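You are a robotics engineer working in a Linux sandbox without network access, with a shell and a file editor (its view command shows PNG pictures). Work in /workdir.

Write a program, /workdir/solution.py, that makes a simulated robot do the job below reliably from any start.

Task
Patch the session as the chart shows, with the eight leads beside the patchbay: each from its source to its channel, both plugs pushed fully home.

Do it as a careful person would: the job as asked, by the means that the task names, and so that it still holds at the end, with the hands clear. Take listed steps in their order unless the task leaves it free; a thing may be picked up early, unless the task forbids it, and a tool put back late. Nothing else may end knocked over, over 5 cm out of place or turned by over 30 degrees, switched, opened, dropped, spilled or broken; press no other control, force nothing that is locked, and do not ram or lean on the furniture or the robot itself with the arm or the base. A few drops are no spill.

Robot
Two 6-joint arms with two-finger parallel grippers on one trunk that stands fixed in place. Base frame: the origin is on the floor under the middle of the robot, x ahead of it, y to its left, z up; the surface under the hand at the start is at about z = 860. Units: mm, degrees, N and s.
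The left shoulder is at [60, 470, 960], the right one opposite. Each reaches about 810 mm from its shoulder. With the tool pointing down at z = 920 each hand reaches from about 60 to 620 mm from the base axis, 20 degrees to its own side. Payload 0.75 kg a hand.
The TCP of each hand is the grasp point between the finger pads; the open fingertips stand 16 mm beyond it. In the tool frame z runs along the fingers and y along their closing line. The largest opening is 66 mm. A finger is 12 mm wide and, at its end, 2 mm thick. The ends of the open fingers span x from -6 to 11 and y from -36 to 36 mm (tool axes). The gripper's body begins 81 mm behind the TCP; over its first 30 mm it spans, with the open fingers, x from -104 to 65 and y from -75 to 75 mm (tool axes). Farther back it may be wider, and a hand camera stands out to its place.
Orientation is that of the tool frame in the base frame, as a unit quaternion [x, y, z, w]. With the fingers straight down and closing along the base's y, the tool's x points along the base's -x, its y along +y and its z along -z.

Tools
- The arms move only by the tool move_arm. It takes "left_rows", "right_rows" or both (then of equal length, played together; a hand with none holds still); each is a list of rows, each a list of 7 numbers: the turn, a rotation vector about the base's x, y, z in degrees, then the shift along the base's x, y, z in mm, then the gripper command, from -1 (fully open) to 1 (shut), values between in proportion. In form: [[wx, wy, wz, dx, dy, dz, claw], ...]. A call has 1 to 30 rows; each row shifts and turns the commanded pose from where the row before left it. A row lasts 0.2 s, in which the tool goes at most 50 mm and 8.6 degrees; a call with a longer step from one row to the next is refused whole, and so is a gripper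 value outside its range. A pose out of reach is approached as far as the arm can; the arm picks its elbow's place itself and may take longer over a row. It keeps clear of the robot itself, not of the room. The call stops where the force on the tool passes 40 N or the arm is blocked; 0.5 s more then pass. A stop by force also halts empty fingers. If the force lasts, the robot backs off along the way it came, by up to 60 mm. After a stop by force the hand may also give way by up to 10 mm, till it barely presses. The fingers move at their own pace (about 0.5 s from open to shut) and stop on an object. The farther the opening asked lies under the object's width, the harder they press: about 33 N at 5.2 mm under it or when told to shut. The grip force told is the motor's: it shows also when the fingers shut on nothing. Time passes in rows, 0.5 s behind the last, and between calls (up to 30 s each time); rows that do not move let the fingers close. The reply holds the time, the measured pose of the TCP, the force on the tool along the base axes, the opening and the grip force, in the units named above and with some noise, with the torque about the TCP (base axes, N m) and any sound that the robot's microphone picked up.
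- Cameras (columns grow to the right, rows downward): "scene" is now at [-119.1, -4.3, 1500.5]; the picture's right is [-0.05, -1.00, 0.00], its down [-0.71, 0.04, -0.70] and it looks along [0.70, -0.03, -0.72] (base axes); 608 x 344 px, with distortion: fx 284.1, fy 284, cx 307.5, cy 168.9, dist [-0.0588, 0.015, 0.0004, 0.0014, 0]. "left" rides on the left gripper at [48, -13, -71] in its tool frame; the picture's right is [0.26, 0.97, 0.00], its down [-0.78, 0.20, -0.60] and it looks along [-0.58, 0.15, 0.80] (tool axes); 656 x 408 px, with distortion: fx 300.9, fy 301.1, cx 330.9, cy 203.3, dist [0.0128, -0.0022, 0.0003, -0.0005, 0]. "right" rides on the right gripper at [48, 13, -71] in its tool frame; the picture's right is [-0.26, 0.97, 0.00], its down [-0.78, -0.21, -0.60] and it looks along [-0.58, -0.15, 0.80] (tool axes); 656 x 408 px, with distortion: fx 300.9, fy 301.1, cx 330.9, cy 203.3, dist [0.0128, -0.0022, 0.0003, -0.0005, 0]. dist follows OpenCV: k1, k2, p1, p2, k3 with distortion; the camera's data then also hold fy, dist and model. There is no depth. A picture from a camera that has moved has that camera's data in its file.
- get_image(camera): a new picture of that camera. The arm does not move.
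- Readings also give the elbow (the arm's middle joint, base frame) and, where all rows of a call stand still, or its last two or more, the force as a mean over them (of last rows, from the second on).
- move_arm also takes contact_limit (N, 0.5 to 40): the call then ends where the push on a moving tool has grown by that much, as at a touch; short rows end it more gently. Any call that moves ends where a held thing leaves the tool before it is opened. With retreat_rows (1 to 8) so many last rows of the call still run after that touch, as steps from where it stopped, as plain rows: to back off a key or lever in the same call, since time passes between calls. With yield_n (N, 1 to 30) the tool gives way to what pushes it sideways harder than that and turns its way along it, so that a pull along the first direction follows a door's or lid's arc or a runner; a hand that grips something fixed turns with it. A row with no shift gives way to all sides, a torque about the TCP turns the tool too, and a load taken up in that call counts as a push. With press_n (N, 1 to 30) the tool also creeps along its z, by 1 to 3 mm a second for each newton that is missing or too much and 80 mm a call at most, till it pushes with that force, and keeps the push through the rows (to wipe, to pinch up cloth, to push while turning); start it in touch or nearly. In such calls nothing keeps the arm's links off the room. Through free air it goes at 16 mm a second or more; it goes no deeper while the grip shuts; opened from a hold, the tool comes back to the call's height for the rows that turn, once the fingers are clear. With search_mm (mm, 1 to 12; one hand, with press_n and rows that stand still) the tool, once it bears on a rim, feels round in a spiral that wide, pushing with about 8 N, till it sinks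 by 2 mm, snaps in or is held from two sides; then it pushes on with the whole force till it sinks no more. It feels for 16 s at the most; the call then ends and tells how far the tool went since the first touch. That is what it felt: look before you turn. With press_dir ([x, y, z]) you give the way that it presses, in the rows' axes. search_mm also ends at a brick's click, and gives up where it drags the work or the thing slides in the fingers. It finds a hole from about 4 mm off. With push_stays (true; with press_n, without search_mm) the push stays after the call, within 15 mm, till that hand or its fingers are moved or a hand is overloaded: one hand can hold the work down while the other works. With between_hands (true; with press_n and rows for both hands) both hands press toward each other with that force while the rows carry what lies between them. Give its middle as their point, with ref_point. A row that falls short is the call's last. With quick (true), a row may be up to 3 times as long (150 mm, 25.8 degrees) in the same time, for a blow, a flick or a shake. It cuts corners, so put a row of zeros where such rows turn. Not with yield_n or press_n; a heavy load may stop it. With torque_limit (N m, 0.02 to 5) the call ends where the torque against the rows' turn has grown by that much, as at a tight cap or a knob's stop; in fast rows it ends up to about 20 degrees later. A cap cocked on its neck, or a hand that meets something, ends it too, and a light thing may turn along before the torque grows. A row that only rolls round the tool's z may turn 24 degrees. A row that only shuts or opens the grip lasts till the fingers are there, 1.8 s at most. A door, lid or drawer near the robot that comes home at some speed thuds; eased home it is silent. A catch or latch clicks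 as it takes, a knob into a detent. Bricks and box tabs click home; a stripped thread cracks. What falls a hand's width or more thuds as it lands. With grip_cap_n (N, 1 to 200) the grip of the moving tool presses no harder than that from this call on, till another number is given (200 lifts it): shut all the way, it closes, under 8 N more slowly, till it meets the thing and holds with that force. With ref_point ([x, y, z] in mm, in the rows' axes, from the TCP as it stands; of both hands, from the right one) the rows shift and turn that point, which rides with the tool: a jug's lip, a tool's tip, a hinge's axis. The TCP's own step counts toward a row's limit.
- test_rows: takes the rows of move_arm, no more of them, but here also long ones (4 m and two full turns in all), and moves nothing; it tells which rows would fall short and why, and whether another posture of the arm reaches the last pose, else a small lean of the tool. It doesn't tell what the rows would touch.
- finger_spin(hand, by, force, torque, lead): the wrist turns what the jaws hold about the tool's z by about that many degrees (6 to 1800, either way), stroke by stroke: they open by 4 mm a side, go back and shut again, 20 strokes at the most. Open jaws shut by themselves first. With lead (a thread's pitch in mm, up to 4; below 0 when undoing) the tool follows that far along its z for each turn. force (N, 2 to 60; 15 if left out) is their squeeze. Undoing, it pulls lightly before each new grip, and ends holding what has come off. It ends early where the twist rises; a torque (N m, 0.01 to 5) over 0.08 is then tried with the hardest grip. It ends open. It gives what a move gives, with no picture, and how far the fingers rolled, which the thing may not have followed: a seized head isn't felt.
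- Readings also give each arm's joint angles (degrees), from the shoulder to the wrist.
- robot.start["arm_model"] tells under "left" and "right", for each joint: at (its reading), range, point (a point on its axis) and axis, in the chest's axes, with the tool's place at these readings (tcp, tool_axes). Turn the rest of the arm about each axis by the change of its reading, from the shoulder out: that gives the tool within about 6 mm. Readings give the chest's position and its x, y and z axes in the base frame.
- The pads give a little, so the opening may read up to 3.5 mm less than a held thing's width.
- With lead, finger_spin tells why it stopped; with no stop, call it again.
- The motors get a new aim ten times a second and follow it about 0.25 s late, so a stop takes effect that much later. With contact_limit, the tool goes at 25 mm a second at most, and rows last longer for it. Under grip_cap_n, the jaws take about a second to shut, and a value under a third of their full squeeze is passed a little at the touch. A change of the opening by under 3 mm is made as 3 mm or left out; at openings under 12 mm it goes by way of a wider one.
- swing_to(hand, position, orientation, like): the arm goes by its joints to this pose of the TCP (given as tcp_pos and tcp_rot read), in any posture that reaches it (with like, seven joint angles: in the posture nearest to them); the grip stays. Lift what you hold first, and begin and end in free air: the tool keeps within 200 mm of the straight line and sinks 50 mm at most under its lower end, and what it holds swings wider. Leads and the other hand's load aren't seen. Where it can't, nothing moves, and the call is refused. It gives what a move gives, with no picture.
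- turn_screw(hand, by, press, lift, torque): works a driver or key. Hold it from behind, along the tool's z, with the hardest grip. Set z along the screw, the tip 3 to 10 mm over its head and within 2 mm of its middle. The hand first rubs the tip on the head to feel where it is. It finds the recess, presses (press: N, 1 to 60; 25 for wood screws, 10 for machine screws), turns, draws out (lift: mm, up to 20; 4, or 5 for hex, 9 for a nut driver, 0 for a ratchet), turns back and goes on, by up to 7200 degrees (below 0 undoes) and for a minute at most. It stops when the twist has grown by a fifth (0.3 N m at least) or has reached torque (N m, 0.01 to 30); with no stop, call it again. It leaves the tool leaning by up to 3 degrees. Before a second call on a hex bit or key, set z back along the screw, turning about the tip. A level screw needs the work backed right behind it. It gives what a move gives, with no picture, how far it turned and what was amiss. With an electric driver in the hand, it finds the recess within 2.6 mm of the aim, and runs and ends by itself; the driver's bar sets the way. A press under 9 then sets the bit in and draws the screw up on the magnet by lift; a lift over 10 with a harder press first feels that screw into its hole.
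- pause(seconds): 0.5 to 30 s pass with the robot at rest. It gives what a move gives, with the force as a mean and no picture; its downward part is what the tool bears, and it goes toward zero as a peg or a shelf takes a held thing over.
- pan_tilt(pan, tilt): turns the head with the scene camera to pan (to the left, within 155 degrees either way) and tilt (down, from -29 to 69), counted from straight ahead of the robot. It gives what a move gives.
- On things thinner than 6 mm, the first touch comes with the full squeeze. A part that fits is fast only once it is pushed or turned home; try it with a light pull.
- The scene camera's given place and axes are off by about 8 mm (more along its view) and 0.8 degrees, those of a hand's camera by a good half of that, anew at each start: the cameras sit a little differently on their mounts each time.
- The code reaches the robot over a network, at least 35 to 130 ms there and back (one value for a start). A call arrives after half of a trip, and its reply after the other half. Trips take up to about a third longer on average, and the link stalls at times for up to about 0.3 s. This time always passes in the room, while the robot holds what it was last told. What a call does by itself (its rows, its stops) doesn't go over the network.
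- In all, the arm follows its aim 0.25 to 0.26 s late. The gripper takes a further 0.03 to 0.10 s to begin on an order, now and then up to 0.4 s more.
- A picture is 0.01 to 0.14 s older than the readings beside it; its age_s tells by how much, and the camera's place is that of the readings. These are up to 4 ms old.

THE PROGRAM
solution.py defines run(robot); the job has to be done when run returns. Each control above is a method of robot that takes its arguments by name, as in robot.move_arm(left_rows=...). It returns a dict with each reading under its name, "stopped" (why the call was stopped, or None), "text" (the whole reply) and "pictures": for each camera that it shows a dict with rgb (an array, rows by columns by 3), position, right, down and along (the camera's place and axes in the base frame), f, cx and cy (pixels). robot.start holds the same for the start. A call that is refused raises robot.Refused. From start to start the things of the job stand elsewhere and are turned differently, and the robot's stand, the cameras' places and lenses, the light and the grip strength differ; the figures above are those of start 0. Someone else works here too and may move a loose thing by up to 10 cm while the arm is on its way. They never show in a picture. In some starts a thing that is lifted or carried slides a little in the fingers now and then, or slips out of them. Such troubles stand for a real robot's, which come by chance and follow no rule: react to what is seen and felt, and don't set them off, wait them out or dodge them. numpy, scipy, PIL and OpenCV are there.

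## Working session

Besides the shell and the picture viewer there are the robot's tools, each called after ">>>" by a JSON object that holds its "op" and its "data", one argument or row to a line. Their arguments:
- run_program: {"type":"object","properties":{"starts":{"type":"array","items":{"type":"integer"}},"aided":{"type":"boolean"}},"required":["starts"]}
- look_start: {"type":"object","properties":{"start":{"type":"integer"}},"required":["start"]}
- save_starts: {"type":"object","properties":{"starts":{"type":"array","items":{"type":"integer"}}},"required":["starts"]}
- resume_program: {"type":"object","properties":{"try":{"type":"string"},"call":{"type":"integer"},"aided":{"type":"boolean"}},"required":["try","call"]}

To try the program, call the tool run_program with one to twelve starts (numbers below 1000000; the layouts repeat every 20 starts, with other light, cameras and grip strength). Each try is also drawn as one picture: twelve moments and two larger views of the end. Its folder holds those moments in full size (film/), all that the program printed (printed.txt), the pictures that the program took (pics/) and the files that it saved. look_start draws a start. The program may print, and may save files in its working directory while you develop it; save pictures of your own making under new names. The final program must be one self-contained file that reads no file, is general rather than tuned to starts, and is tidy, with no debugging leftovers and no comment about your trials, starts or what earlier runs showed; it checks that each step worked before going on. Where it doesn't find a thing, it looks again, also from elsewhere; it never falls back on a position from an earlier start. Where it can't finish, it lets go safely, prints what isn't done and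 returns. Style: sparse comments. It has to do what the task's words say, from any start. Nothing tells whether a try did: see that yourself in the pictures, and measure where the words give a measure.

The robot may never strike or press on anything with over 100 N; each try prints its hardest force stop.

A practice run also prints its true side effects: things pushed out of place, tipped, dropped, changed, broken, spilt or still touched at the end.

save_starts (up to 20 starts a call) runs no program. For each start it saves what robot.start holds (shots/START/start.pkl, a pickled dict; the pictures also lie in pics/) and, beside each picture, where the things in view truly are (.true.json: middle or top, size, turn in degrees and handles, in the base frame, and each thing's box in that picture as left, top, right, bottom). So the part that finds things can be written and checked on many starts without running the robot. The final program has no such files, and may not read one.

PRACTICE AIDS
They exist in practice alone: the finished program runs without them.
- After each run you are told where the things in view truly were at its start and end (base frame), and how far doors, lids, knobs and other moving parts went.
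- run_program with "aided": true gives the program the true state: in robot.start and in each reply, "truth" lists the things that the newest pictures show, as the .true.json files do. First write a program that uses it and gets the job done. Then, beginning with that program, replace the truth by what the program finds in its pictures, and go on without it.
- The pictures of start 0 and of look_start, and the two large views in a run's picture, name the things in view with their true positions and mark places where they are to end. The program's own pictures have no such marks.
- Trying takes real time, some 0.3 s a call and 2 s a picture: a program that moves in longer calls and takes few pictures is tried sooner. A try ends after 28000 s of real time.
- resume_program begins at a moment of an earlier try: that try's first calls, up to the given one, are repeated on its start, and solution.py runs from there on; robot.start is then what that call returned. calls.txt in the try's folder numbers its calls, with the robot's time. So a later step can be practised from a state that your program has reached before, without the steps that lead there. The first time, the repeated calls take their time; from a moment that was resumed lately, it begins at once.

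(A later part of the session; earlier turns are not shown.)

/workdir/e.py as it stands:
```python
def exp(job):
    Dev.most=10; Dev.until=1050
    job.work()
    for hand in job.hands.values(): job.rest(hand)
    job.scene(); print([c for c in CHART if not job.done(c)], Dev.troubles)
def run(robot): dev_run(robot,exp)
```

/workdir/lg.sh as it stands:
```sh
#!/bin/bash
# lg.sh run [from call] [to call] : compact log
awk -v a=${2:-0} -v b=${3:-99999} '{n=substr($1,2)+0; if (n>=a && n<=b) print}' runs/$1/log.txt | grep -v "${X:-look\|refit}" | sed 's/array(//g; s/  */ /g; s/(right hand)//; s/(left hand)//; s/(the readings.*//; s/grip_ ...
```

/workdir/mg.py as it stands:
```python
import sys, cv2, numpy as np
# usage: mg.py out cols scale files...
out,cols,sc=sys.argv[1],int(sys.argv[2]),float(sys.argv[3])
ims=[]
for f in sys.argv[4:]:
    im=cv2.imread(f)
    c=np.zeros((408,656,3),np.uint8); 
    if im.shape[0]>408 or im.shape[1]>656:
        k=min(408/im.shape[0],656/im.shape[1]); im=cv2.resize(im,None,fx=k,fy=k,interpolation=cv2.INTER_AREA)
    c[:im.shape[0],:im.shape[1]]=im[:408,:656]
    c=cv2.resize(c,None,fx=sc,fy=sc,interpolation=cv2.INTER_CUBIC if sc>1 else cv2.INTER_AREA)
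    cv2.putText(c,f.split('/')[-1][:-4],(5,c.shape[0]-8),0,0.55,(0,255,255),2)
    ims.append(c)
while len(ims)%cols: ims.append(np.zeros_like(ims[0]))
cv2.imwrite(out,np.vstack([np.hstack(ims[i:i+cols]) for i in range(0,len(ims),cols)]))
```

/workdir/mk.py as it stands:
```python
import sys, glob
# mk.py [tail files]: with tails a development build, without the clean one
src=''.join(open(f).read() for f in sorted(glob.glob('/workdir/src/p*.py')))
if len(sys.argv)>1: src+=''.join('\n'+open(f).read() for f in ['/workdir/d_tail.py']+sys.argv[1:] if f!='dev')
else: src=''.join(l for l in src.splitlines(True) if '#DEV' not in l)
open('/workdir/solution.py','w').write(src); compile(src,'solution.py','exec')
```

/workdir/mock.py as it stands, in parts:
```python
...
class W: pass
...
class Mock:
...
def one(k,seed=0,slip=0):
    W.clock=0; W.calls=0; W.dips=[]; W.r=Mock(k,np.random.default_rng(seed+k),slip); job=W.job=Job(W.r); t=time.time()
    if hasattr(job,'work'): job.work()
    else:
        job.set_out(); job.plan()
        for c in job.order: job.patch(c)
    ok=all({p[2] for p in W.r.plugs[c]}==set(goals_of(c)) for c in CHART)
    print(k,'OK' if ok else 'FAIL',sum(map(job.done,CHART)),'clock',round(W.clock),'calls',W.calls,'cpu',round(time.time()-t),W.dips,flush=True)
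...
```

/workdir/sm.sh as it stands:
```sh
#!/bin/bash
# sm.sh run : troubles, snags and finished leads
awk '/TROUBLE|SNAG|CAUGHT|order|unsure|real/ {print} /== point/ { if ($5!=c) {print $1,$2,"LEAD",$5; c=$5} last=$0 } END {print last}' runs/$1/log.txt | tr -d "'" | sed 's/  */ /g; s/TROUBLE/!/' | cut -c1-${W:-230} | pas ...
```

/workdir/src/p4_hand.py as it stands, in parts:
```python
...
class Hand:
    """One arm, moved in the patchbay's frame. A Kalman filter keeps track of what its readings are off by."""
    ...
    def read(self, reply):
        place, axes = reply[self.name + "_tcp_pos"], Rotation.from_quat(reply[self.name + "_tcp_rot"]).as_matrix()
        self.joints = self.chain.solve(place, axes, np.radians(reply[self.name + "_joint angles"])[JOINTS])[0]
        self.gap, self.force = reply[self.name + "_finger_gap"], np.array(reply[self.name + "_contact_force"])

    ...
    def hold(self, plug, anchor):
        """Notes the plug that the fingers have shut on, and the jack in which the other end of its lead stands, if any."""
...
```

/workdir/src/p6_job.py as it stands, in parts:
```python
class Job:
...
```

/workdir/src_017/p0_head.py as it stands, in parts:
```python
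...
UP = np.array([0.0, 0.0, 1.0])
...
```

```bash
cd /workdir && (timeout 550 python3 mock.py 2 s 2>&1 | tail -30) & cd /workdir && (timeout 550 python3 mock.py 5 s > /tmp/m5.txt 2>&1; tail -30 /tmp/m5.txt); wait
```

```text
    453 TROUBLE the arm was stopped
    467 TROUBLE the arm was stopped
    553 TROUBLE the arm was stopped
    1168 TROUBLE the arm was stopped
2 OK 8 clock 1255 calls 756 cpu 20 [(30, 21), (30, 19), (30, 19), (20, 11), (30, 19), (30, 17), (20, 10), (20, 10), (20, 10), (20, 10), (20, 10), (30, 15), (20, 10), (20, 8), (20, 10), (20, 10), (20, 10), (20, 10), (20, 10), (20, 10), (10, 6)]
    99 TROUBLE the arm was stopped
    124 TROUBLE the arm was stopped
    219 TROUBLE the arm was stopped
    514 TROUBLE the arm was stopped
    692 TROUBLE the arm was stopped
    796 TROUBLE the arm was stopped
    1323 TROUBLE the arm was stopped
5 OK 8 clock 1498 calls 949 cpu 22 [(30, 12), (30, 16), (30, 20), (30, 17), (30, 19), (30, 15), (30, 7), (30, 19), (10, 8), (30, 3), (30, 19), (30, 19), (30, 7), (30, 0), (10, 7), (20, 10), (20, 10), (20, 10), (20, 10), (30, 5), (20, 10), (10, 6), (30, 15), (30, 19)]
```

```bash
cd /workdir && cat > mock2.py <<'EOF'
import sys
sys.argv=[sys.argv[0]]+sys.argv[1:]
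exec(open('/workdir/mock.py').read().split("if __name__")[0])
R=np.random.default_rng(int(sys.argv[1]))
Hand.tugged=lambda h: R.random()<0.01
_g=Job.grasp
def g(job,h,p):
    if job.setbacks==0 and traceback.extract_stack()[-2].name=='advance' and R.random()<0.35: return None
    return _g(job,h,p)
Job.grasp=g
_m=Mock.move_arm
def m(s,**kw):
    r=_m(s,**kw)
    if r['heard']=='snap':
        key=next(H[1][2] for H in s.hold.values() if H) if any(s.hold.values()) else None
        if key and hash((key[1],len(key[0])))%3==0 and not W.job.stalls[key]:
            r['heard']=''
            for n,H in s.hold.items():
                if H: H[1][0]=H[1][0]+UP*4.3; r[n+'_contact_force']=[0,0,30]
    return r
Mock.move_arm=m
_n=note
def note(kind,*a):
    if kind=='log' and a[0] in('RAKE','   star'): print('   ',round(W.clock),*a)
    _n(kind,*a)
VERB='v' in sys.argv
one(int(sys.argv[1]),0,0)
EOF
(timeout 550 python3 mock2.py 3 > /tmp/m3.txt 2>&1 ) & (timeout 550 python3 mock2.py 7 > /tmp/m5.txt 2>&1); wait; cut -c1-170 /tmp/m3.txt | tail -40; echo; cut -c1-170 /tmp/m5.txt | tail -40
```

```text
    28 RAKE 11 18 -193.9215922949358 [53.8 18.4 14.  12.1 10.4 47.8]
    103 TROUBLE a cord is caught
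    436 TROUBLE something lies under the plug
    442    star [22.  0.  0.] [ 23.4  13.5   0.   21.  -23.4  13.5 -23.4 -13.5  -0.  -21.   23.4 -13.5]
    459 RAKE 11 18 -264.59046982373553 [75.9 29.7 17.1 13.6 13.6 28.8]
    468 RAKE 11 18 -264.59046982373553 [75.9 29.7 17.1 13.6 13.6 28.8]
    568 TROUBLE a cord is caught
    654 TROUBLE a cord is caught
    tight 713 follow [19.  1. -3. -3.] [-36.9 222.1  24.3]
    1016 TROUBLE something lies under the plug
    1022    star [22.  0.  0.] [ 23.4  13.5   0.   21.  -23.4  13.5 -23.4 -13.5  -0.  -21.   23.4 -13.5]
    1086 TROUBLE a cord is caught
    1246 RAKE 11 18 -86.23194227846773 [110.4  62.9  31.9  17.9  17.9  67.9]
    1364 TROUBLE the plug doesn't go home
    1371    star [-22.  -0.  -0.] [ 23.4  13.5   0.   21.  -23.4  13.5 -23.4 -13.5  -0.  -21.   23.4 -13.5]
    1454 TROUBLE something lies under the plug
    1460    star [22.  0.  0.] [ 23.4  13.5   0.   21.  -23.4  13.5 -23.4 -13.5  -0.  -21.   23.4 -13.5]
3 OK 8 clock 1578 calls 960 cpu 24 [(30, 19), (30, 19), (30, 17), (20, 11), (30, 19), (20, 10), (20, 9), (20, 10), (30, 17), (30, 5), (20, 10), (20, 10), (20, 8), (20, 10

    47 TROUBLE a cord is caught
    163 TROUBLE a cord is caught
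    408 TROUBLE a cord is caught
    530 TROUBLE the plug doesn't go home
    538    star [22.  0.  0.] [ 23.4  13.5   0.   21.  -23.4  13.5 -23.4 -13.5  -0.  -21.   23.4 -13.5]
    763 RAKE 11 18 -264.598559218222 [127.9  62.9  31.9  17.9  17.9  67.9]
    tight 926 follow [-2. -3.  2.  4.  5.  7. 10. 17. 20. 19. 20. 22.] [ -39.6 -214.6    4. ]
    954 RAKE 11 18 -181.1554971164174 [48.3 48.3 31.9 17.9 13.  48.3]
    1110 TROUBLE something lies under the plug
    1115    star [22.  0.  0.] [ 23.4  13.5   0.   21.  -23.4  13.5 -23.4 -13.5  -0.  -21.   23.4 -13.5]
    1339 TROUBLE something lies under the plug
    1346    star [-22.  -0.  -0.] [ 23.4  13.5   0.   21.  -23.4  13.5 -23.4 -13.5  -0.  -21.   23.4 -13.5]
    1417 TROUBLE something lies under the plug
    1423    star [22.  0.  0.] [ 23.4  13.5   0.   21.  -23.4  13.5 -23.4 -13.5  -0.  -21.   23.4 -13.5]
7 OK 8 clock 1529 calls 964 cpu 22 [(20, 13), (20, 13), (30, 15), (30, 19), (30, 19), (30, 10), (30, 12), (30, 19), (30, 19), (30, 19), (10, 8), (30, 2), (20, 10), (20, 1
```

```bash
cd /workdir && sed -i 's/Dev.most=10; Dev.until=1050/Dev.most=12; Dev.until=1400/' e.py && python3 mk.py e.py && rm -rf src_018 && cp -r src src_018
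```

```text
(no output)
```

>>> {"op": "run_program", "data": {
  "starts": [43,46,49,55],
  "aided": true
}}

```text
start 43: the program ran to its end; ended at 1401 s after 1222 calls; force stops 2, the hardest at 40 N; side effects: patch green lead a on the floor; patch green lead b on the floor; patch purple lead a is still touched; patch purple lead is still touched; picture: runs/018_start43/film.png
truly, at the start (base frame, mm): red patch lead middle [512.0, 271.0, 891.0]; red patch plug middle [415.0, 288.0, 866.0], turned 90.0 degrees; red patch plug middle [415.0, 252.0, 866.0], turned 90.0 degrees; blue patch lead middle [507.0, -180.0, 863.0]; blue patch plug middle [401.0, -162.0, 866.0], turned 90.0 degrees; blue patch plug middle [401.0, -198.0, 866.0], turned 90.0 degrees; yellow patch lead middle [501.0, 447.0, 863.0]; yellow patch plug middle [394.0, 462.0, 866.0], turned 92.0 degrees; yellow patch plug middle [395.0, 426.0, 866.0], turned 92.0 degrees; green patch lead middle [507.0, -324.0, 864.0]; green patch plug middle [401.0, -306.0, 866.0], turned 90.0 degrees; green patch plug middle [401.0, -342.0, 866.0], turned 90.0 degrees; orange patch lead middle [552.0, 363.0, 863.0]; orange patch plug middle [446.0, 383.0, 866.0], turned 89.0 degrees; orange patch plug middle [445.0, 347.0, 866.0], turned 89.0 degrees; white patch lead middle [507.0, -252.0, 863.0]
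truly, at the end (base frame, mm): red patch lead middle [391.0, 156.0, 941.0]; red patch plug middle [365.0, 151.0, 916.0], turned -51.0 degrees; red patch plug middle [439.0, 213.0, 916.0], turned -31.0 degrees; blue patch lead middle [380.0, 206.0, 938.0]; blue patch plug middle [431.0, 176.0, 916.0], turned 108.0 degrees; blue patch plug middle [380.0, 225.0, 916.0], turned 85.0 degrees; yellow patch plug middle [392.0, 436.0, 867.0], turned 96.0 degrees; yellow patch plug middle [395.0, 422.0, 866.0], turned 91.0 degrees; green patch lead middle [216.0, -258.0, 26.0]; green patch plug middle [266.0, -160.0, 7.0], turned -169.0 degrees; orange patch lead middle [359.0, 75.0, 946.0]; orange patch plug middle [408.0, 64.0, 920.0], turned 1.0 degrees; orange patch plug middle [334.0, 2.0, 916.0], turned -96.0 degrees; white patch lead middle [405.0, 68.0, 939.0]; white patch plug middle [357.0, 113.0, 916.0], turned 121.0 degrees; white patch plug middle [400.0, 27.0, 916.0], turned 58.0 degrees
^^^^^^^^^^^^^^^
  File "solution.py", line 658, in ease
    self.follow(path[begin:end + 1], touching=touching and not begin)
    ~~~~~~~~~~~^^^^^^^^^^^^^^^^^^^^^^^^^^^^^^^^^^^^^^^^^^^^^^^^^^^^^^
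  File "solution.py", line 679, in follow
    reply = self.play(rows[first:first + 30], **options)
  File "solution.py", line 743, in play
    reply = self.robot.move_arm(**{self.name + "_rows": rows}, **options)
  File "solution.py", line 1646, in call
    if Dev.clock>Dev.until: raise RuntimeError('out of time')
                            ^^^^^^^^^^^^^^^^^^^^^^^^^^^^^^^^^
RuntimeError: out of time

start 46: the program ran to its end; ended at 1400 s after 1251 calls; force stops 3, the hardest at 40 N; side effects: patch blue lead a is still touched; patch blue lead is still touched; picture: runs/018_start46/film.png
truly, at the start (base frame, mm): red patch lead middle [429.0, 148.0, 863.0]; red patch plug middle [333.0, 169.0, 866.0], turned 88.0 degrees; red patch plug middle [332.0, 133.0, 866.0], turned 88.0 degrees; blue patch lead middle [417.0, -292.0, 863.0]; blue patch plug middle [309.0, -304.0, 866.0], turned 113.0 degrees; blue patch plug middle [323.0, -337.0, 866.0], turned 113.0 degrees; yellow patch lead middle [462.0, 291.0, 863.0]; yellow patch plug middle [356.0, 312.0, 866.0], turned 89.0 degrees; yellow patch plug middle [355.0, 276.0, 866.0], turned 89.0 degrees; green patch lead middle [572.0, -476.0, 863.0]; green patch plug middle [468.0, -446.0, 866.0], turned 84.0 degrees; green patch plug middle [464.0, -482.0, 866.0], turned 84.0 degrees; orange patch lead middle [457.0, 222.0, 863.0]; orange patch plug middle [351.0, 240.0, 866.0], turned 90.0 degrees; orange patch plug middle [351.0, 204.0, 866.0], turned 90.0 degrees; white patch lead middle [450.0, -414.0, 863.0]
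truly, at the end (base frame, mm): red patch lead middle [332.0, -11.0, 937.0]; red patch plug middle [319.0, -29.0, 916.0], turned -34.0 degrees; red patch plug middle [373.0, 51.0, 916.0], turned -31.0 degrees; blue patch lead middle [337.0, 61.0, 1022.0]; blue patch plug middle [375.0, 13.0, 934.0], turned -42.0 degrees; blue patch plug middle [313.0, 47.0, 929.0], turned -121.0 degrees; yellow patch lead middle [364.0, -68.0, 947.0]; yellow patch plug middle [379.0, -24.0, 916.0], turned -35.0 degrees; yellow patch plug middle [326.0, -105.0, 916.0], turned -83.0 degrees; green patch lead middle [572.0, -476.0, 863.0]; orange patch lead middle [349.0, -134.0, 938.0]; orange patch plug middle [386.0, -100.0, 916.0], turned -68.0 degrees; orange patch plug middle [332.0, -181.0, 916.0], turned 95.0 degrees; white patch lead middle [449.0, -407.0, 863.0]; white patch plug middle [346.0, -424.0, 866.0], turned 111.0 degrees; white patch plug middle [347.0, -443.0, 866.0], turned 100.0 degrees
push=7, touching=True)
           ~~~~~~~^^^^^^^^^^^^^^^^^^^^^^^^^^^^^^^^^^^^^^^^^^^^^^^^^^
  File "solution.py", line 649, in go
    self.follow(path, **options)
    ~~~~~~~~~~~^^^^^^^^^^^^^^^^^
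  File "solution.py", line 679, in follow
    reply = self.play(rows[first:first + 30], **options)
  File "solution.py", line 743, in play
    reply = self.robot.move_arm(**{self.name + "_rows": rows}, **options)
  File "solution.py", line 1646, in call
    if Dev.clock>Dev.until: raise RuntimeError('out of time')
                            ^^^^^^^^^^^^^^^^^^^^^^^^^^^^^^^^^
RuntimeError: out of time

start 49: the program ran to its end; ended at 1180 s after 1094 calls; force stops 0; side effects: none; picture: runs/018_start49/film.png
truly, at the start (base frame, mm): red patch lead middle [520.0, 155.0, 893.0]; red patch plug middle [424.0, 160.0, 866.0], turned 94.0 degrees; red patch plug middle [427.0, 124.0, 866.0], turned 94.0 degrees; blue patch lead middle [480.0, -328.0, 863.0]; blue patch plug middle [374.0, -313.0, 866.0], turned 91.0 degrees; blue patch plug middle [375.0, -349.0, 866.0], turned 91.0 degrees; yellow patch lead middle [507.0, 294.0, 863.0]; yellow patch plug middle [401.0, 312.0, 866.0], turned 90.0 degrees; yellow patch plug middle [401.0, 276.0, 866.0], turned 90.0 degrees; green patch lead middle [497.0, -469.0, 863.0]; green patch plug middle [390.0, -456.0, 866.0], turned 93.0 degrees; green patch plug middle [391.0, -492.0, 866.0], turned 93.0 degrees; orange patch lead middle [523.0, 216.0, 863.0]; orange patch plug middle [418.0, 238.0, 866.0], turned 88.0 degrees; orange patch plug middle [416.0, 202.0, 866.0], turned 88.0 degrees; white patch lead middle [507.0, -402.0, 863.0]
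truly, at the end (base frame, mm): red patch lead middle [433.0, -51.0, 948.0]; red patch plug middle [371.0, -55.0, 916.0], turned -38.0 degrees; red patch plug middle [444.0, 8.0, 916.0], turned -31.0 degrees; blue patch lead middle [407.0, 2.0, 943.0]; blue patch plug middle [437.0, -29.0, 916.0], turned 36.0 degrees; blue patch plug middle [385.0, 19.0, 916.0], turned 43.0 degrees; yellow patch lead middle [397.0, -107.0, 948.0]; yellow patch plug middle [430.0, -66.0, 916.0], turned -34.0 degrees; yellow patch plug middle [357.0, -130.0, 916.0], turned 174.0 degrees; green patch lead middle [355.0, -133.0, 910.0]; green patch plug middle [286.0, -134.0, 773.0], turned 129.0 degrees; green patch plug middle [423.0, -104.0, 925.0], turned 39.0 degrees; orange patch lead middle [407.0, -205.0, 949.0]; orange patch plug middle [416.0, -141.0, 916.0], turned -76.0 degrees; orange patch plug middle [343.0, -205.0, 916.0], turned 52.0 degrees; white patch lead middle [367.0, -132.0, 944.0]
^^^^^^^^^^^^^^^
  File "solution.py", line 1721, in exp
    job.work()
    ~~~~~~~~^^
  File "solution.py", line 1607, in work
    self.patch_all(order)
    ~~~~~~~~~~~~~~^^^^^^^
  File "solution.py", line 1615, in patch_all
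    self.patch(colour)
    ~~~~~~~~~~^^^^^^^^
  File "solution.py", line 1582, in patch
    note("log", "TROUBLE", trouble)  #DEV
    ~~~~^^^^^^^^^^^^^^^^^^^^^^^^^^^
  File "solution.py", line 1663, in note
    if Dev.troubles>=Dev.most: raise RuntimeError('enough troubles')
                               ^^^^^^^^^^^^^^^^^^^^^^^^^^^^^^^^^^^^^
RuntimeError: enough troubles

start 55: the program ran to its end; ended at 432 s after 382 calls; force stops 0; side effects: patch yellow lead b is still touched; picture: runs/018_start55/film.png
truly, at the start (base frame, mm): red patch lead middle [415.0, 185.0, 892.0]; red patch plug middle [322.0, 216.0, 866.0], turned 84.0 degrees; red patch plug middle [318.0, 181.0, 866.0], turned 84.0 degrees; blue patch lead middle [401.0, -279.0, 863.0]; blue patch plug middle [295.0, -262.0, 866.0], turned 91.0 degrees; blue patch plug middle [295.0, -298.0, 866.0], turned 91.0 degrees; yellow patch lead middle [407.0, 344.0, 863.0]; yellow patch plug middle [301.0, 362.0, 866.0], turned 90.0 degrees; yellow patch plug middle [301.0, 326.0, 866.0], turned 90.0 degrees; green patch lead middle [508.0, -385.0, 863.0]; green patch plug middle [402.0, -404.0, 866.0], turned 110.0 degrees; green patch plug middle [414.0, -438.0, 866.0], turned 110.0 degrees; orange patch lead middle [407.0, 272.0, 863.0]; orange patch plug middle [301.0, 290.0, 866.0], turned 90.0 degrees; orange patch plug middle [301.0, 254.0, 866.0], turned 90.0 degrees; white patch lead middle [391.0, -379.0, 863.0]
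truly, at the end (base frame, mm): red patch lead middle [335.0, 55.0, 939.0]; red patch plug middle [281.0, 26.0, 916.0], turned -80.0 degrees; red patch plug middle [337.0, 105.0, 916.0], turned -24.0 degrees; blue patch lead middle [401.0, -279.0, 863.0]; blue patch plug middle [295.0, -262.0, 866.0], turned 91.0 degrees; blue patch plug middle [295.0, -298.0, 866.0], turned 91.0 degrees; yellow patch lead middle [304.0, 50.0, 934.0]; yellow patch plug middle [341.0, 29.0, 922.0], turned -42.0 degrees; yellow patch plug middle [175.0, 57.0, 856.0], turned -114.0 degrees; green patch lead middle [508.0, -385.0, 863.0]; green patch plug middle [402.0, -404.0, 866.0], turned 110.0 degrees; green patch plug middle [414.0, -438.0, 866.0], turned 110.0 degrees; orange patch lead middle [300.0, -32.0, 960.0]; orange patch plug middle [279.0, 64.0, 932.0], turned -8.0 degrees; orange patch plug middle [289.0, -125.0, 935.0], turned 73.0 degrees; white patch lead middle [391.0, -379.0, 863.0]
^^^^^^^^^^^^^^^
  File "solution.py", line 1721, in exp
    job.work()
    ~~~~~~~~^^
  File "solution.py", line 1607, in work
    self.patch_all(order)
    ~~~~~~~~~~~~~~^^^^^^^
  File "solution.py", line 1615, in patch_all
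    self.patch(colour)
    ~~~~~~~~~~^^^^^^^^
  File "solution.py", line 1582, in patch
    note("log", "TROUBLE", trouble)  #DEV
    ~~~~^^^^^^^^^^^^^^^^^^^^^^^^^^^
  File "solution.py", line 1663, in note
    if Dev.troubles>=Dev.most: raise RuntimeError('enough troubles')
                               ^^^^^^^^^^^^^^^^^^^^^^^^^^^^^^^^^^^^^
RuntimeError: enough troubles
```

```bash
cd /workdir && for s in 43 46 49 55; do echo "== $s"; W=90 ./sm.sh 018_start$s; done
```

```text
== 43
[21 37] order (blue, red, white, green, orange, pink, purple, yellow) {1: s1s2s3s4s5s6s7c1 [21 37] LEAD start [29 49] LEAD blue [184 216] ! the plug doesnt go home [229 268] LEAD red [320 372] ! a plug doesnt come out [341 395] LEAD white [428 501] LEAD green [702 789] ! a plug doesnt come out [716 807] ! a cord is caught [794 908] ! the arm was stopped [857 974] ! a cord is caught [919 1062] LEAD orange [956 1106] ! a plug doesnt come out [1036 1193] LEAD pink [1128 1299] LEAD purple  self.patch_all(order) [1222 1401] real 8749.93 [1205 1384] == point purple {s2: bl0, c1: bl0, s1: re0, c3: re0, s6: wh0, c4: wh0, s5: or0
== 46
[21 33] order (red, orange, yellow, purple, blue, white, green, pink) {1: s1s2s3s4c1c2c3c4 [21 33] LEAD start [29 45] LEAD red [120 146] LEAD orange [293 329] ! the plug doesnt go home [336 381] LEAD yellow [390 451] ! a plug doesnt come out [492 570] ! a plug doesnt come out [516 595] ! the plug doesnt go home [563 644] ! the plug doesnt go home [573 653] ! a cord is caught [687 792] ! the plug doesnt go home [735 845] LEAD purple [768 885] ! the fingers missed the plug [861 988] ! a plug doesnt come out [923 1049] LEAD blue [1095 1230] ! the fingers missed the plug [1117 1256] ! a plug doesnt come out  self.patch_all(order) [1251 1400] real 9804.27 [1221 1370] ==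 point blue {s1: re0, c3: re0, s5: or0, c7: or0, s3: ye0, c5: ye0, s7: pu0, 
== 49
[21 36] order (red, orange, yellow, purple, blue, white, green, pink) {1: s1s2s3c1c2c3c4,  [21 36] LEAD start [29 48] LEAD red [126 146] LEAD orange [279 301] LEAD yellow [314 336] ! something lies under the plug [450 468] LEAD purple [610 628] LEAD blue [758 778] LEAD white [803 832] ! a plug doesnt come out [818 854] ! a plug doesnt come out [831 869] ! a plug doesnt come out [845 885] ! a plug doesnt come out [927 997] LEAD green [981 1059] ! a plug doesnt come out [1000 1081] ! a plug doesnt come out [1018 1099] ! a plug doesnt come out [1036 1118] ! a plug doesnt come out [1055 1140] ! a plug doesnt come out [1075 1160] ! a plug doesnt come out [1094 1180] ! a plug doesnt come out  self.patch_all(order)  note("log", "!", trouble) #DEV [1094 1180] real 7940.97 [1076 1160] == point green {s1: re0, c3: re0, c7: or0, s5: or0, s3: ye0, c5: ye0, s7: pu0,
== 55
[21 34] order (red, orange, yellow, purple, blue, white, green, pink) {1: s1s2s3s4s5s6c1c2 [21 34] LEAD start [29 46] LEAD red [108 135] LEAD orange [198 233] ! the fingers missed the plug [209 242] ! the fingers missed the plug [220 253] ! the fingers missed the plug [231 262] ! the fingers missed the plug [242 272] ! the fingers missed the plug [253 282] ! the fingers missed the plug [264 293] ! the fingers missed the plug [275 302] ! the fingers missed the plug [286 313] ! the fingers missed the plug [297 324] ! the fingers missed the plug [309 338] LEAD yellow [365 406] ! a plug doesnt come out [382 432] ! a plug doesnt come out  self.patch_all(order)  note("log", "!", trouble) #DEV [382 432] real 2516.97 [366 406] == point yellow {s1: re0, c3: re0, c2: or0, c7: or17, s3: ye0}
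```

```bash
cd /workdir && X="look\|refit\|tight\|cords" W=170 ./lg.sh 018_start49 955 1020
```

```text
[955 1030] T (S, 4) tip [-0.9 0. -5.2] lean [0. 0.4] ([438.0, -82.0, 941.0], 1)
[956 1031] mv r 3 [443.1 -89.1 949.1] F [ 1. 2.7 10.9] gap 11.8 32.7 
[957 1033] mv r 6 [444. -89.3 941.2] F [-4.7 -7.4 16.3] gap 11.8 32.8 
[958 1033] standing green (S, 4) [-0.2 -0.2 4.9] [0.1 0.6] q 0.33 ([438.0, -82.0, 922.0], 1)
[958 1033] pushed [-0.3 -0. 4.9] 16 16 False 6.04
[959 1035] mv r 5 [444.5 -89.7 935.8] F [ -5.1 -11.1 21.8] gap 11.8 32.8 snap 
[960 1035] standing green (S, 4) [ 0.4 -0.7 -0.8] [-1.2 0.2] q 0.37 ([439.0, -82.0, 916.0], 0)
[960 1035] pushed [-0.1 -0.5 -0.8] 23 22 True 0
[961 1036] mv r 1 [443.9 -88.8 935.3] F [4. 3.7 0.6] gap 11.8 33.1 
[962 1037] mv r 1 [442.8 -86.7 935.6] F [4.1 5.4 0.6] gap 23.7 0.0 
[963 1039] mv r 6 [ 387.1 -96.9 1058.7] F [-0.5 -0.1 -6. ] gap 23.7 0.1 
[963 1039] == point green {s1: re0, c3: re0, c7: or0, s5: or0, s3: ye0, c5: ye0, s7: pu0, c8: pu0, c1: bl0, s2: bl0, s6: wh0, c4: wh0, s4: gr0}
[964 1041] mv r 9 [ 398.8 -326.9 1016.5] F [8.7 5.2 1.9] gap 65.9 0.0 
[966 1043] mv r 4 [ 436.2 -368.9 1011.6] F [-10.1 -2.2 -3.4] gap 65.9 0.1 
[968 1045] mv r 5 [ 327.4 -320.3 1026.4] F [9.3 5.9 2.3] gap 65.9 0.1 
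[970 1048] mv r 10 [424.4 -96. 987.9] F [0.7 1. 3.8] gap 28.1 0.1 
[971 1048] standing green (S, 4) [ 1.1 -0.1 -2.3] [-1.7 -0.8] q 0.45 ([439.0, -82.0, 916.0], 0)
[972 1050] mv r 4 [436.4 -88.1 947.6] F [-2.7 -4.1 1.4] gap 27.8 0.0 
[973 1050] mv r 2 [441.9 -87.4 938. ] F [-9.4 -7.3 3.4] gap 28.1 0.1 
[974 1051] mv r 1 [443.1 -86.7 936.4] F [-7.9 -4.2 5. ] gap 28.1 0.0 
[975 1052] mv r 1 [444.6 -88.2 935.7] F [-7.7 -4.6 5.4] gap 27.8 0.0 
[976 1053] mv r 1 [445.4 -88.1 935.7] F [-4.4 -0.5 6.8] gap 12.2 33.2 
[976 1053] picked at [ 6.4 -1.4 9.6]
[977 1054] mv r 3 [443.4 -89.8 936.6] F [ -7.4 -4.7 -23.8] gap 11.8 33.1 
[978 1056] mv r 4 [441.2 -93.3 937.5] F [ -3.7 -3.5 -18.3] gap 11.8 33.4 
[979 1056] mv r 2 [442.6 -93.2 937.4] F [-0.9 4.1 8. ] gap 11.8 32.9 
[980 1058] mv r 1 [444.7 -92.4 935.4] F [1.2 3.5 2.2] gap 23.7 0.1 
[981 1059] mv r 5 [ 405.1 -108.8 1049.5] F [ 0.3 -1. -5.4] gap 23.7 0.1 
[981 1059] TROUBLE a plug doesnt come out
[982 1059] bay [ 411.9 -107.9 910. ] -8.0 0.5 0.52
[982 1059] == point green {s1: re0, c3: re0, c7: or0, s5: or0, s3: ye0, c5: ye0, s7: pu0, c8: pu0, c1: bl0, s2: bl0, s6: wh0, c4: wh0, s4: gr0}
[983 1063] mv r 12 [ 398.2 -280.5 1023.3] F [1.7 1.8 3.5] gap 65.5 0.0 
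[985 1064] mv r 4 [ 316. -321.9 1025.4] F [7.6 4.4 1.5] gap 65.5 0.2 
[987 1066] mv r 4 [ 458.9 -397. 1008.2] F [-10.6 -0.6 -3.1] gap 65.5 0.0 
[989 1070] mv r 13 [427.1 -99.6 997.1] F [0.6 2.3 3.5] gap 27.4 0.1 
[991 1070] bay [ 412. -107.8 910. ] -8.0 0.48 0.5
[991 1070] standing green (S, 4) [ 0.5 -0.2 -0.3] [1.4 0.5] q 0.34 ([436.0, -87.0, 917.0], 1)
[992 1072] mv r 4 [431.9 -96.1 952.9] F [-4.6 -4.7 0.7] gap 27.4 0.0 
[993 1073] mv r 2 [437.4 -92.9 941.8] F [-7.7 -8.5 1.2] gap 27.4 0.0 
[994 1074] mv r 1 [438.8 -92.1 940.7] F [-9. -7.7 1.1] gap 27.4 0.0 
[995 1074] mv r 1 [440.2 -93.7 940.4] F [-6.2 -4.6 3.3] gap 11.8 33.5 
[995 1074] picked at [5.2 0.2 9. ]
[996 1076] mv r 3 [439. -94.3 940.6] F [ -3. -2.5 -24.8] gap 11.8 33.0 
[997 1077] mv r 4 [436.1 -96.9 941.7] F [ -4.4 -8. -21.7] gap 11.8 32.8 
[998 1078] mv r 2 [437.6 -96.3 941.5] F [-1.6 0. 10.8] gap 11.8 33.0 
[999 1079] mv r 1 [438.8 -93. 940.1] F [1.8 2.3 4.6] gap 23.7 0.1 
[1000 1081] mv r 5 [ 397.1 -108.2 1055.6] F [ 0.4 -1.1 -5. ] gap 23.7 0.1 
[1000 1081] TROUBLE a plug doesnt come out
[1001 1081] bay [ 408.9 -108.1 910. ] -10.0 0.48 0.48
[1001 1081] == point green {s1: re0, c3: re0, c7: or0, s5: or0, s3: ye0, c5: ye0, s7: pu0, c8: pu0, c1: bl0, s2: bl0, s6: wh0, c4: wh0, s4: gr0}
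[1002 1083] mv r 5 [ 357.7 -311.2 1021.1] F [7.3 6. 2.8] gap 65.5 0.0 
[1004 1085] mv r 3 [ 321.1 -330.9 1022. ] F [-8.3 -3.6 -3. ] gap 65.5 0.0 
[1006 1086] mv r 3 [ 427.5 -375.2 1011.8] F [-10.1 -1.4 -3.5] gap 65.5 0.1 
[1008 1089] mv r 8 [ 419.9 -103.4 993.8] F [0.6 2.1 5.2] gap 27.4 0.0 
[1009 1089] standing green (S, 4) [ 0.8 0.3 -0.2] [-1.4 0.5] q 0.45 ([434.0, -89.0, 918.0], 1)
[1010 1090] mv r 4 [434.6 -96.2 947.4] F [-7.6 -6.8 0.6] gap 27.4 0.1 
[1011 1091] mv r 1 [438.7 -93.1 940.7] F [-7.6 -5.8 2.5] gap 27.4 0.1 
[1012 1092] mv r 1 [440.6 -93.7 938. ] F [-9.3 -7.5 2.6] gap 27.4 0.1 
[1013 1093] mv r 1 [442.1 -95.3 937.3] F [-3.9 0.3 8.5] gap 11.8 33.3 
[1013 1093] picked at [5.8 0.4 8.8]
[1014 1094] mv r 3 [440.6 -95.5 937.5] F [ -1.7 0.4 -24.3] gap 11.8 33.0 
[1015 1096] mv r 4 [438.3 -98.6 939.7] F [ -7.3 -10.1 -20.7] gap 11.8 33.3 
[1016 1097] mv r 2 [439.7 -98.3 940.2] F [-2.9 0. 10.6] gap 11.8 33.1 
[1017 1098] mv r 1 [441.6 -94.6 940.5] F [0.8 4.3 5.1] gap 23.7 0.0 
[1018 1099] mv r 5 [ 401.2 -114.6 1046.8] F [ 0.9 -0.7 -4.9] gap 23.7 0.0 
[1018 1099] TROUBLE a plug doesnt come out
[1019 1099] bay [ 406.3 -111.9 910. ] -10.0 0.49 0.43
[1019 1099] == point green {s1: re0, c3: re0, c7: or0, s5: or0, s3: ye0, c5: ye0, s7: pu0, c8: pu0, c1: bl0, s2: bl0, s6: wh0, c4: wh0, s4: gr0}
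[1020 1102] mv r 10 [ 402.3 -284.2 1029.9] F [11.4 7.3 3.3] gap 65.9 0.0 
```

```bash
cd /workdir && X="look\|refit\|tight\|cords" W=170 ./lg.sh 018_start55 140 222
```

```text
[140 175] mv l 7 [259.8 158. 891.9] F [ 1.9 -0.1 3.9] gap 29.4 0.0 
[141 176] mv l 2 [260.4 156.8 884.1] F [-0.4 4.6 14.9] gap 28.8 0.0 
[142 177] mv l 1 [260.4 156.5 880.8] F [0.5 2.6 9.6] gap 12.1 32.7 
[142 177] picked at [ 4.2 -2.1 11. ]
[143 178] mv l 2 [261.4 159.3 924.9] F [-0.5 -0.8 -6.6] gap 12.1 32.9 
[144 178] mv l 1 [261.4 161.1 950.3] F [ 0.2 -0.1 -6.1] gap 12.1 32.5 
[145 178] held [ 4.2 0.3 12.2] angle 89.68 side 0.18 q 0.45 tip [-51.9 251.4 20.8] [([-31, 95, 23], 1), ([-58, 217, 28], 83)]
[145 178] == point orange {s1: re0, c3: re0, c2: or14}
[145 178] route [((C, 2), (S, 5)), ((C, 7), (C, 7))]
[145 178] pivot 2.44 10.08 30 [-56.4 168.9 -33.5] 20.0
[146 180] mv l 4 [266.8 164.7 953.6] F [-5.2 8. -2. ] gap 12.1 32.8 
[147 182] mv l 4 [268.1 169.4 958.4] F [-4. 7.8 -1.2] gap 12.1 32.8 
[148 183] mv l 4 [274.1 172.8 962.9] F [-3.9 8.6 -3. ] gap 12.1 32.8 
[149 185] mv l 4 [278.1 177.7 966.1] F [-5. 8.7 -2.8] gap 12.4 32.8 
[150 186] mv l 4 [284.2 184.2 971.6] F [-5. 9.6 -2.5] gap 12.4 33.0 
[151 187] mv l 4 [287.7 185.8 974.7] F [-3.9 9.4 -2.3] gap 12.4 33.0 
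[152 188] mv l 2 [287.4 186.9 950.8] F [ 1.1 -0.7 3.6] gap 12.4 33.3 
[153 189] mv l 2 [288.2 184.3 914.5] F [ 1.6 -0.3 3.7] gap 12.4 33.2 
[154 192] mv l 10 {cap: 10} [279.1 159.8 934.7] F [ 5.5 -6.4 1.7] gap 12.7 11.2 
[155 193] mv l 3 {cap: 200} [281.7 167.3 940.2] F [ 5.5 -9.4 -1.7] gap 11.8 32.8 
[156 194] mv l 2 [279.6 168.5 977.9] F [ 0.8 0.8 -6. ] gap 11.8 33.4 
[157 194] held [ 3.1 0.4 12.2] angle 30.27 side 1.16 q 0.63 tip [-54. 183.3 12.5] [([-30, 95, 23], 1), ([-46, 203, 46], 28)]
[157 194] route [((C, 2), (S, 5)), ((C, 7), (C, 7))]
[157 194] wound -149.32 143.07 173.53 swing 20.0
[158 196] mv l 2 [ 281.3 165.7 1032.2] F [-0.2 0. -4.8] gap 11.8 32.7 
[159 197] mv l 3 [ 271.5 155.7 1038.3] F [ 5.9 -9. 2.4] gap 11.8 33.4 
[160 198] mv l 3 [ 263.4 138.6 1038.3] F [ 4.5 -9.5 3.6] gap 11.8 32.8 
[161 199] mv l 3 [ 257.8 123.6 1040.8] F [ 4.2 -8.8 2.7] gap 11.8 33.1 
[162 200] mv l 3 [ 249.9 108.2 1042.3] F [ 4.2 -8.9 2.1] gap 11.8 33.1 
[163 201] mv l 3 [ 240.5 93.7 1046.4] F [ 5.3 -9.8 1.2] gap 11.8 32.7 
[164 203] mv l 3 [ 235.9 56.6 1043.3] F [-2.3 9.7 -3.4] gap 11.8 32.6 
[165 203] mv l 1 [ 241.2 26.4 1048.4] F [-1.6 10.6 -4.4] gap 11.8 32.8 
[166 204] mv l 1 [ 249.9 -7.2 1047.7] F [-3.5 11.6 -5.2] gap 11.8 33.3 
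[167 205] mv l 1 [ 258.6 -36.8 1048.3] F [-3.3 11.8 -5.3] gap 11.8 33.2 
[168 206] mv l 1 [ 268. -69.5 1048.7] F [-4.1 15. -5.6] gap 11.8 32.7 
[169 207] mv l 1 [ 277.6 -104.4 1048.9] F [-5.4 17.6 -6.5] gap 11.8 32.9 
[170 207] mv l 1 [ 293.3 -130.5 1051.3] F [-6.8 20.5 -7.7] gap 11.8 32.5 
[171 208] mv l 1 [ 293.1 -132.5 1018.9] F [ 4.4 -12.7 4.1] gap 11.8 32.7 
[172 209] mv l 1 [ 288. -131.6 997.4] F [ 4.2 -12.4 5.4] gap 11.8 32.9 
[173 209] held [ 3. 0.3 12.2] angle 30.53 side 0.2 q 0.51 tip [-30.6 -93.8 25.7] [([-30, 94, 23], 1), ([-32, -94, 63], 2)]
[173 209] now wound 142.05
[174 210] mv l 2 [ 288. -133. 983.] F [ 7.3 -22.6 2.8] gap 11.8 32.8 
[175 210] T (C, 7) tip [-0.5 -0.9 10.8] lean [ 0.3 -0.2] ([293.0, -135.0, 958.0], 2)
[176 212] mv l 1 [ 287.2 -132.2 972.4] F [ 4.2 -13.4 2.6] gap 11.8 32.9 
[177 212] T (C, 7) tip [-1.6 0.5 0.1] lean [0.1 0.3] ([293.0, -133.0, 947.0], 2)
[178 213] mv l 1 [ 286.9 -132.4 972.5] F [-2.4 7.7 -4.4] gap 11.8 33.1 
[179 213] T (C, 7) tip [-2. 0.2 0.4] lean [0.1 0.2] ([292.0, -134.0, 948.0], 2)
[180 214] mv l 1 [ 286.5 -132.5 972.5] F [ 1.8 -4.9 0.6] gap 11.8 33.3 
[181 214] T (C, 7) tip [-2.2 -0.1 0.6] lean [0. 0.2] ([292.0, -134.0, 948.0], 2)
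[182 215] mv l 1 [ 287.2 -132.5 973. ] F [-2.1 6.8 -3.2] gap 11.8 32.7 
[183 215] T (C, 7) tip [-1.6 0. 1.1] lean [0.1 0.2] ([293.0, -134.0, 948.0], 2)
[184 216] mv l 2 [ 287.5 -131.9 961. ] F [ 5.5 -19.6 5.2] gap 11.8 33.3 
[185 216] T (C, 7) tip [ 0.7 -0.8 -9.5] lean [ 3.8 -2.3] ([293.0, -134.0, 936.0], 3)
[186 218] mv l 2 [ 289.7 -133.8 959.3] F [-4.6 16. 2.7] gap 11.8 33.1 
[187 218] mv l 1 [ 289.7 -133.7 959.3] F [ 6.5 -20.7 4.3] gap 11.8 33.2 
[188 220] mv l 1 [ 290. -133.5 959.4] F [ 3.1 -9.9 1.9] gap 23.9 0.1 
[189 221] mv l 4 [ 260.6 -108.1 1069.6] F [-5.8 19. -7.2] gap 23.9 0.0 
[189 221] == point orange {s1: re0, c3: re0, c2: or14, c7: or17}
[190 224] mv l 10 [ 273.4 312.9 1093.7] F [ 6.2 -5.2 3.7] gap 23.9 0.1 
[191 227] mv r 14 [284.6 50.4 999.5] F [1.4 1.9 5. ] gap 27.9 0.5 
[193 227] bay [ 342.1 -118.7 910. ] -2.0 0.15 0.13
[193 227] standing orange (C, 2) [-1.4 1.3 -2.3] [ 1.7 -1.9] q 0.21 ([295.0, 55.0, 932.0], 1)
[194 229] mv r 3 [294.9 68.4 972.5] F [ -6.2 -12.8 2.5] gap 27.9 0.6 
[195 230] mv r 2 [298.2 75.3 966.8] F [ -6.1 -12.4 4.4] gap 27.9 0.0 
[196 231] mv r 1 [299.4 72.4 963.2] F [-7.1 -5.4 10.3] gap 27.9 0.1 
[197 232] mv r 1 [300.8 72.1 964.9] F [-2.1 11.6 8.6] gap 27.6 0.0 
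[198 233] mv r 1 [300. 72. 964.7] F [-4.2 2.5 4.3] gap 8.1 32.6 
[198 233] picked at [ 4.8 -4.6 12.7]
[198 233] TROUBLE the fingers missed the plug
[199 234] mv r 1 {cap: 200} [302.5 70.4 964.8] F [-3.9 1.8 6.6] gap 25.7 0.0 
[200 235] mv r 4 [ 283.3 44.6 1042.2] F [-1.5 -6.2 -4.5] gap 26.0 0.1 
[201 235] bay [342.5 -44.1 910. ] 0.0 0.6 0.6
[201 235] == point orange {s1: re0, c3: re0, c2: or14, c7: or17}
[202 236] mv r 1 [ 282.1 56. 1014.6] F [1.9 1.2 3.2] gap 29.1 0.0 
[204 236] bay [341.7 -44.8 910. ] 0.0 0.15 0.13
[204 236] standing orange (C, 2) [-2.2 2.7 -2.3] [ 2.3 -1.5] q 0.14 ([294.0, 55.0, 932.0], 1)
[205 239] mv r 4 [298.9 65.2 971.2] F [ -5.2 -14.8 -1.1] gap 29.1 0.0 
[206 239] mv r 1 [299.5 70.6 967. ] F [ -6.7 -13.5 0.6] gap 28.8 0.1 
[207 240] mv r 1 [300.3 70.6 965.2] F [-4.8 -9. 3.8] gap 28.8 0.0 
[208 241] mv r 1 [299.4 71.2 962.2] F [-3.3 7.8 10.3] gap 28.8 0.1 
[209 242] mv r 1 [299.1 71.1 961.8] F [-6.2 -6. 4.7] gap 8.4 33.3 
[209 242] picked at [ 2.4 -5.5 10.2]
[209 242] TROUBLE the fingers missed the plug
[210 243] mv r 1 {cap: 200} [299.2 69.8 961.4] F [-4. -1.4 8.6] gap 26.0 0.0 
[211 245] mv r 5 [ 277.6 45.6 1054.5] F [ -3. -10.2 -5.3] gap 26.4 0.0 
[212 245] bay [342.6 -43.8 910. ] 0.0 0.63 0.62
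[212 245] == point orange {s1: re0, c3: re0, c2: or14, c7: or17}
[213 246] mv r 2 [ 283.1 54.3 1011.6] F [0.4 2.3 3.7] gap 26.4 0.1 
[215 246] bay [341.5 -45. 910. ] 0.0 0.16 0.15
[215 246] standing orange (C, 2) [-1.5 -0.5 -2.3] [2.9 1.5] q 0.12 ([295.0, 54.0, 932.0], 1)
[216 248] mv r 4 [299.5 67.9 973.4] F [-1. -2.5 3. ] gap 26.4 0.1 
[217 250] mv r 1 [300.5 72.2 968. ] F [-3.9 -5.7 3.7] gap 29.1 0.1 
[218 250] mv r 1 [299.5 69.9 964.7] F [-4.8 -7.5 6.8] gap 28.8 0.1 
[219 251] mv r 1 [299.7 72.3 965.1] F [ -8.9 -12. 3.9] gap 28.8 0.0 
[220 253] mv r 1 [299.9 72.4 964.7] F [-6.5 -7.6 6.4] gap 8.1 32.8 
[220 253] picked at [ 4.1 -5.2 11.4]
[220 253] TROUBLE the fingers missed the plug
[221 254] mv r 1 {cap: 200} [300.3 73. 964.8] F [-5.3 -6.5 5.6] gap 25.7 0.1 
[222 255] mv r 5 [ 276.4 48.3 1055. ] F [ -3.1 -10.9 -4.7] gap 26.0 0.0 
```

```bash
cd /workdir && grep -n "look\|order" runs/018_start55/log.txt | awk -F'[][ ]' '{print}' | sed -n '1,14p' | cut -c1-260; awk '{n=substr($1,2)+0; if(n>=189&&n<=216)print}' runs/018_start55/log.txt | grep look; python3 mg.py v/a.png 2 1.0 runs/018_start55/im/0192_r.png runs/018_start55/im/0203_r.png runs/018_start55/im/0193_s.png runs/018_start55/im/0201_s.png
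```

```text
7:[8 10]    look l [  1.5 160.9 134.1] marks (50, 2) reach 16.0 moved [23.   2.   1.8]
19:[17 27]    look r [ -10.  -169.7  132. ] marks (45, 1) reach 16.0 moved [15.3 -7.4  1.6]
29:[21 34] order ('red', 'orange', 'yellow', 'purple', 'blue', 'white', 'green', 'pink') {1: 's1s2s3s4s5s6c1c2c3c4c5c6c7', -1: 's1s2s3s4s5s6s7s8c1c2c3c4c5c6c7c8'}
60:[43 66]    look l [ 24.5 136.7  84.4] marks (29, 2) reach 16.0 moved [-0.   2.7 -1.6]
64:[45 68]    look l [ 26.6 133.6  73.5] marks (22, 5) reach 6.0 moved [-0.2 -0.1 -0.1]
69:[47 69]    look l [ 26.4 136.9  66.6] marks (22, 2) reach 7.0 moved [-0.   0.1 -0.2]
73:[49 70]    look l [ 26.5 136.5  54.7] marks (14, 7) reach 5.0 moved [-0.1  0.3  0.1]
78:[52 74]    look l [ 26.8 136.2  34.2] marks (4, 11) reach 16.0 moved [-0.   0.  -0.3]
82:[54 75]    look l [ 26.9 136.3  31.9] marks (3, 10) reach 16.0 moved [ 0.1 -0.1  0.2]
90:[59 81]    look l [ 17.1 235.8 108.5] marks (14, 16) reach 12.0 moved [0.5 0.5 0.2]
92:[61 83]    look l [-52.3 225.  110.7] marks (27, 3) reach 8.0 moved [0.2 1.  0.2]
96:[63 86]    look l [-44.  226.6  38.2] marks (26, 12) reach 11.0 moved [-0.7  0.1 -0.5]
129:[88 115]    look l [-31.9  58.1  84.8] marks (20, 19) reach 13.0 moved [ 0.3  0.8 -0. ]
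133:[90 116]    look l [-31.2  59.1  70.9] marks (17, 22) reach 6.0 moved [0.1 0.  0.2]
[192 227]    look r [-47.7  74.2  83.8] marks (5, 21) reach 16.0 moved [ 0.3 -5.6  2.3]
[214 246]    look r [-50.3  78.8  93.9] marks (3, 20) reach 16.0 moved [ 0.2 -2.2 -1.1]
```

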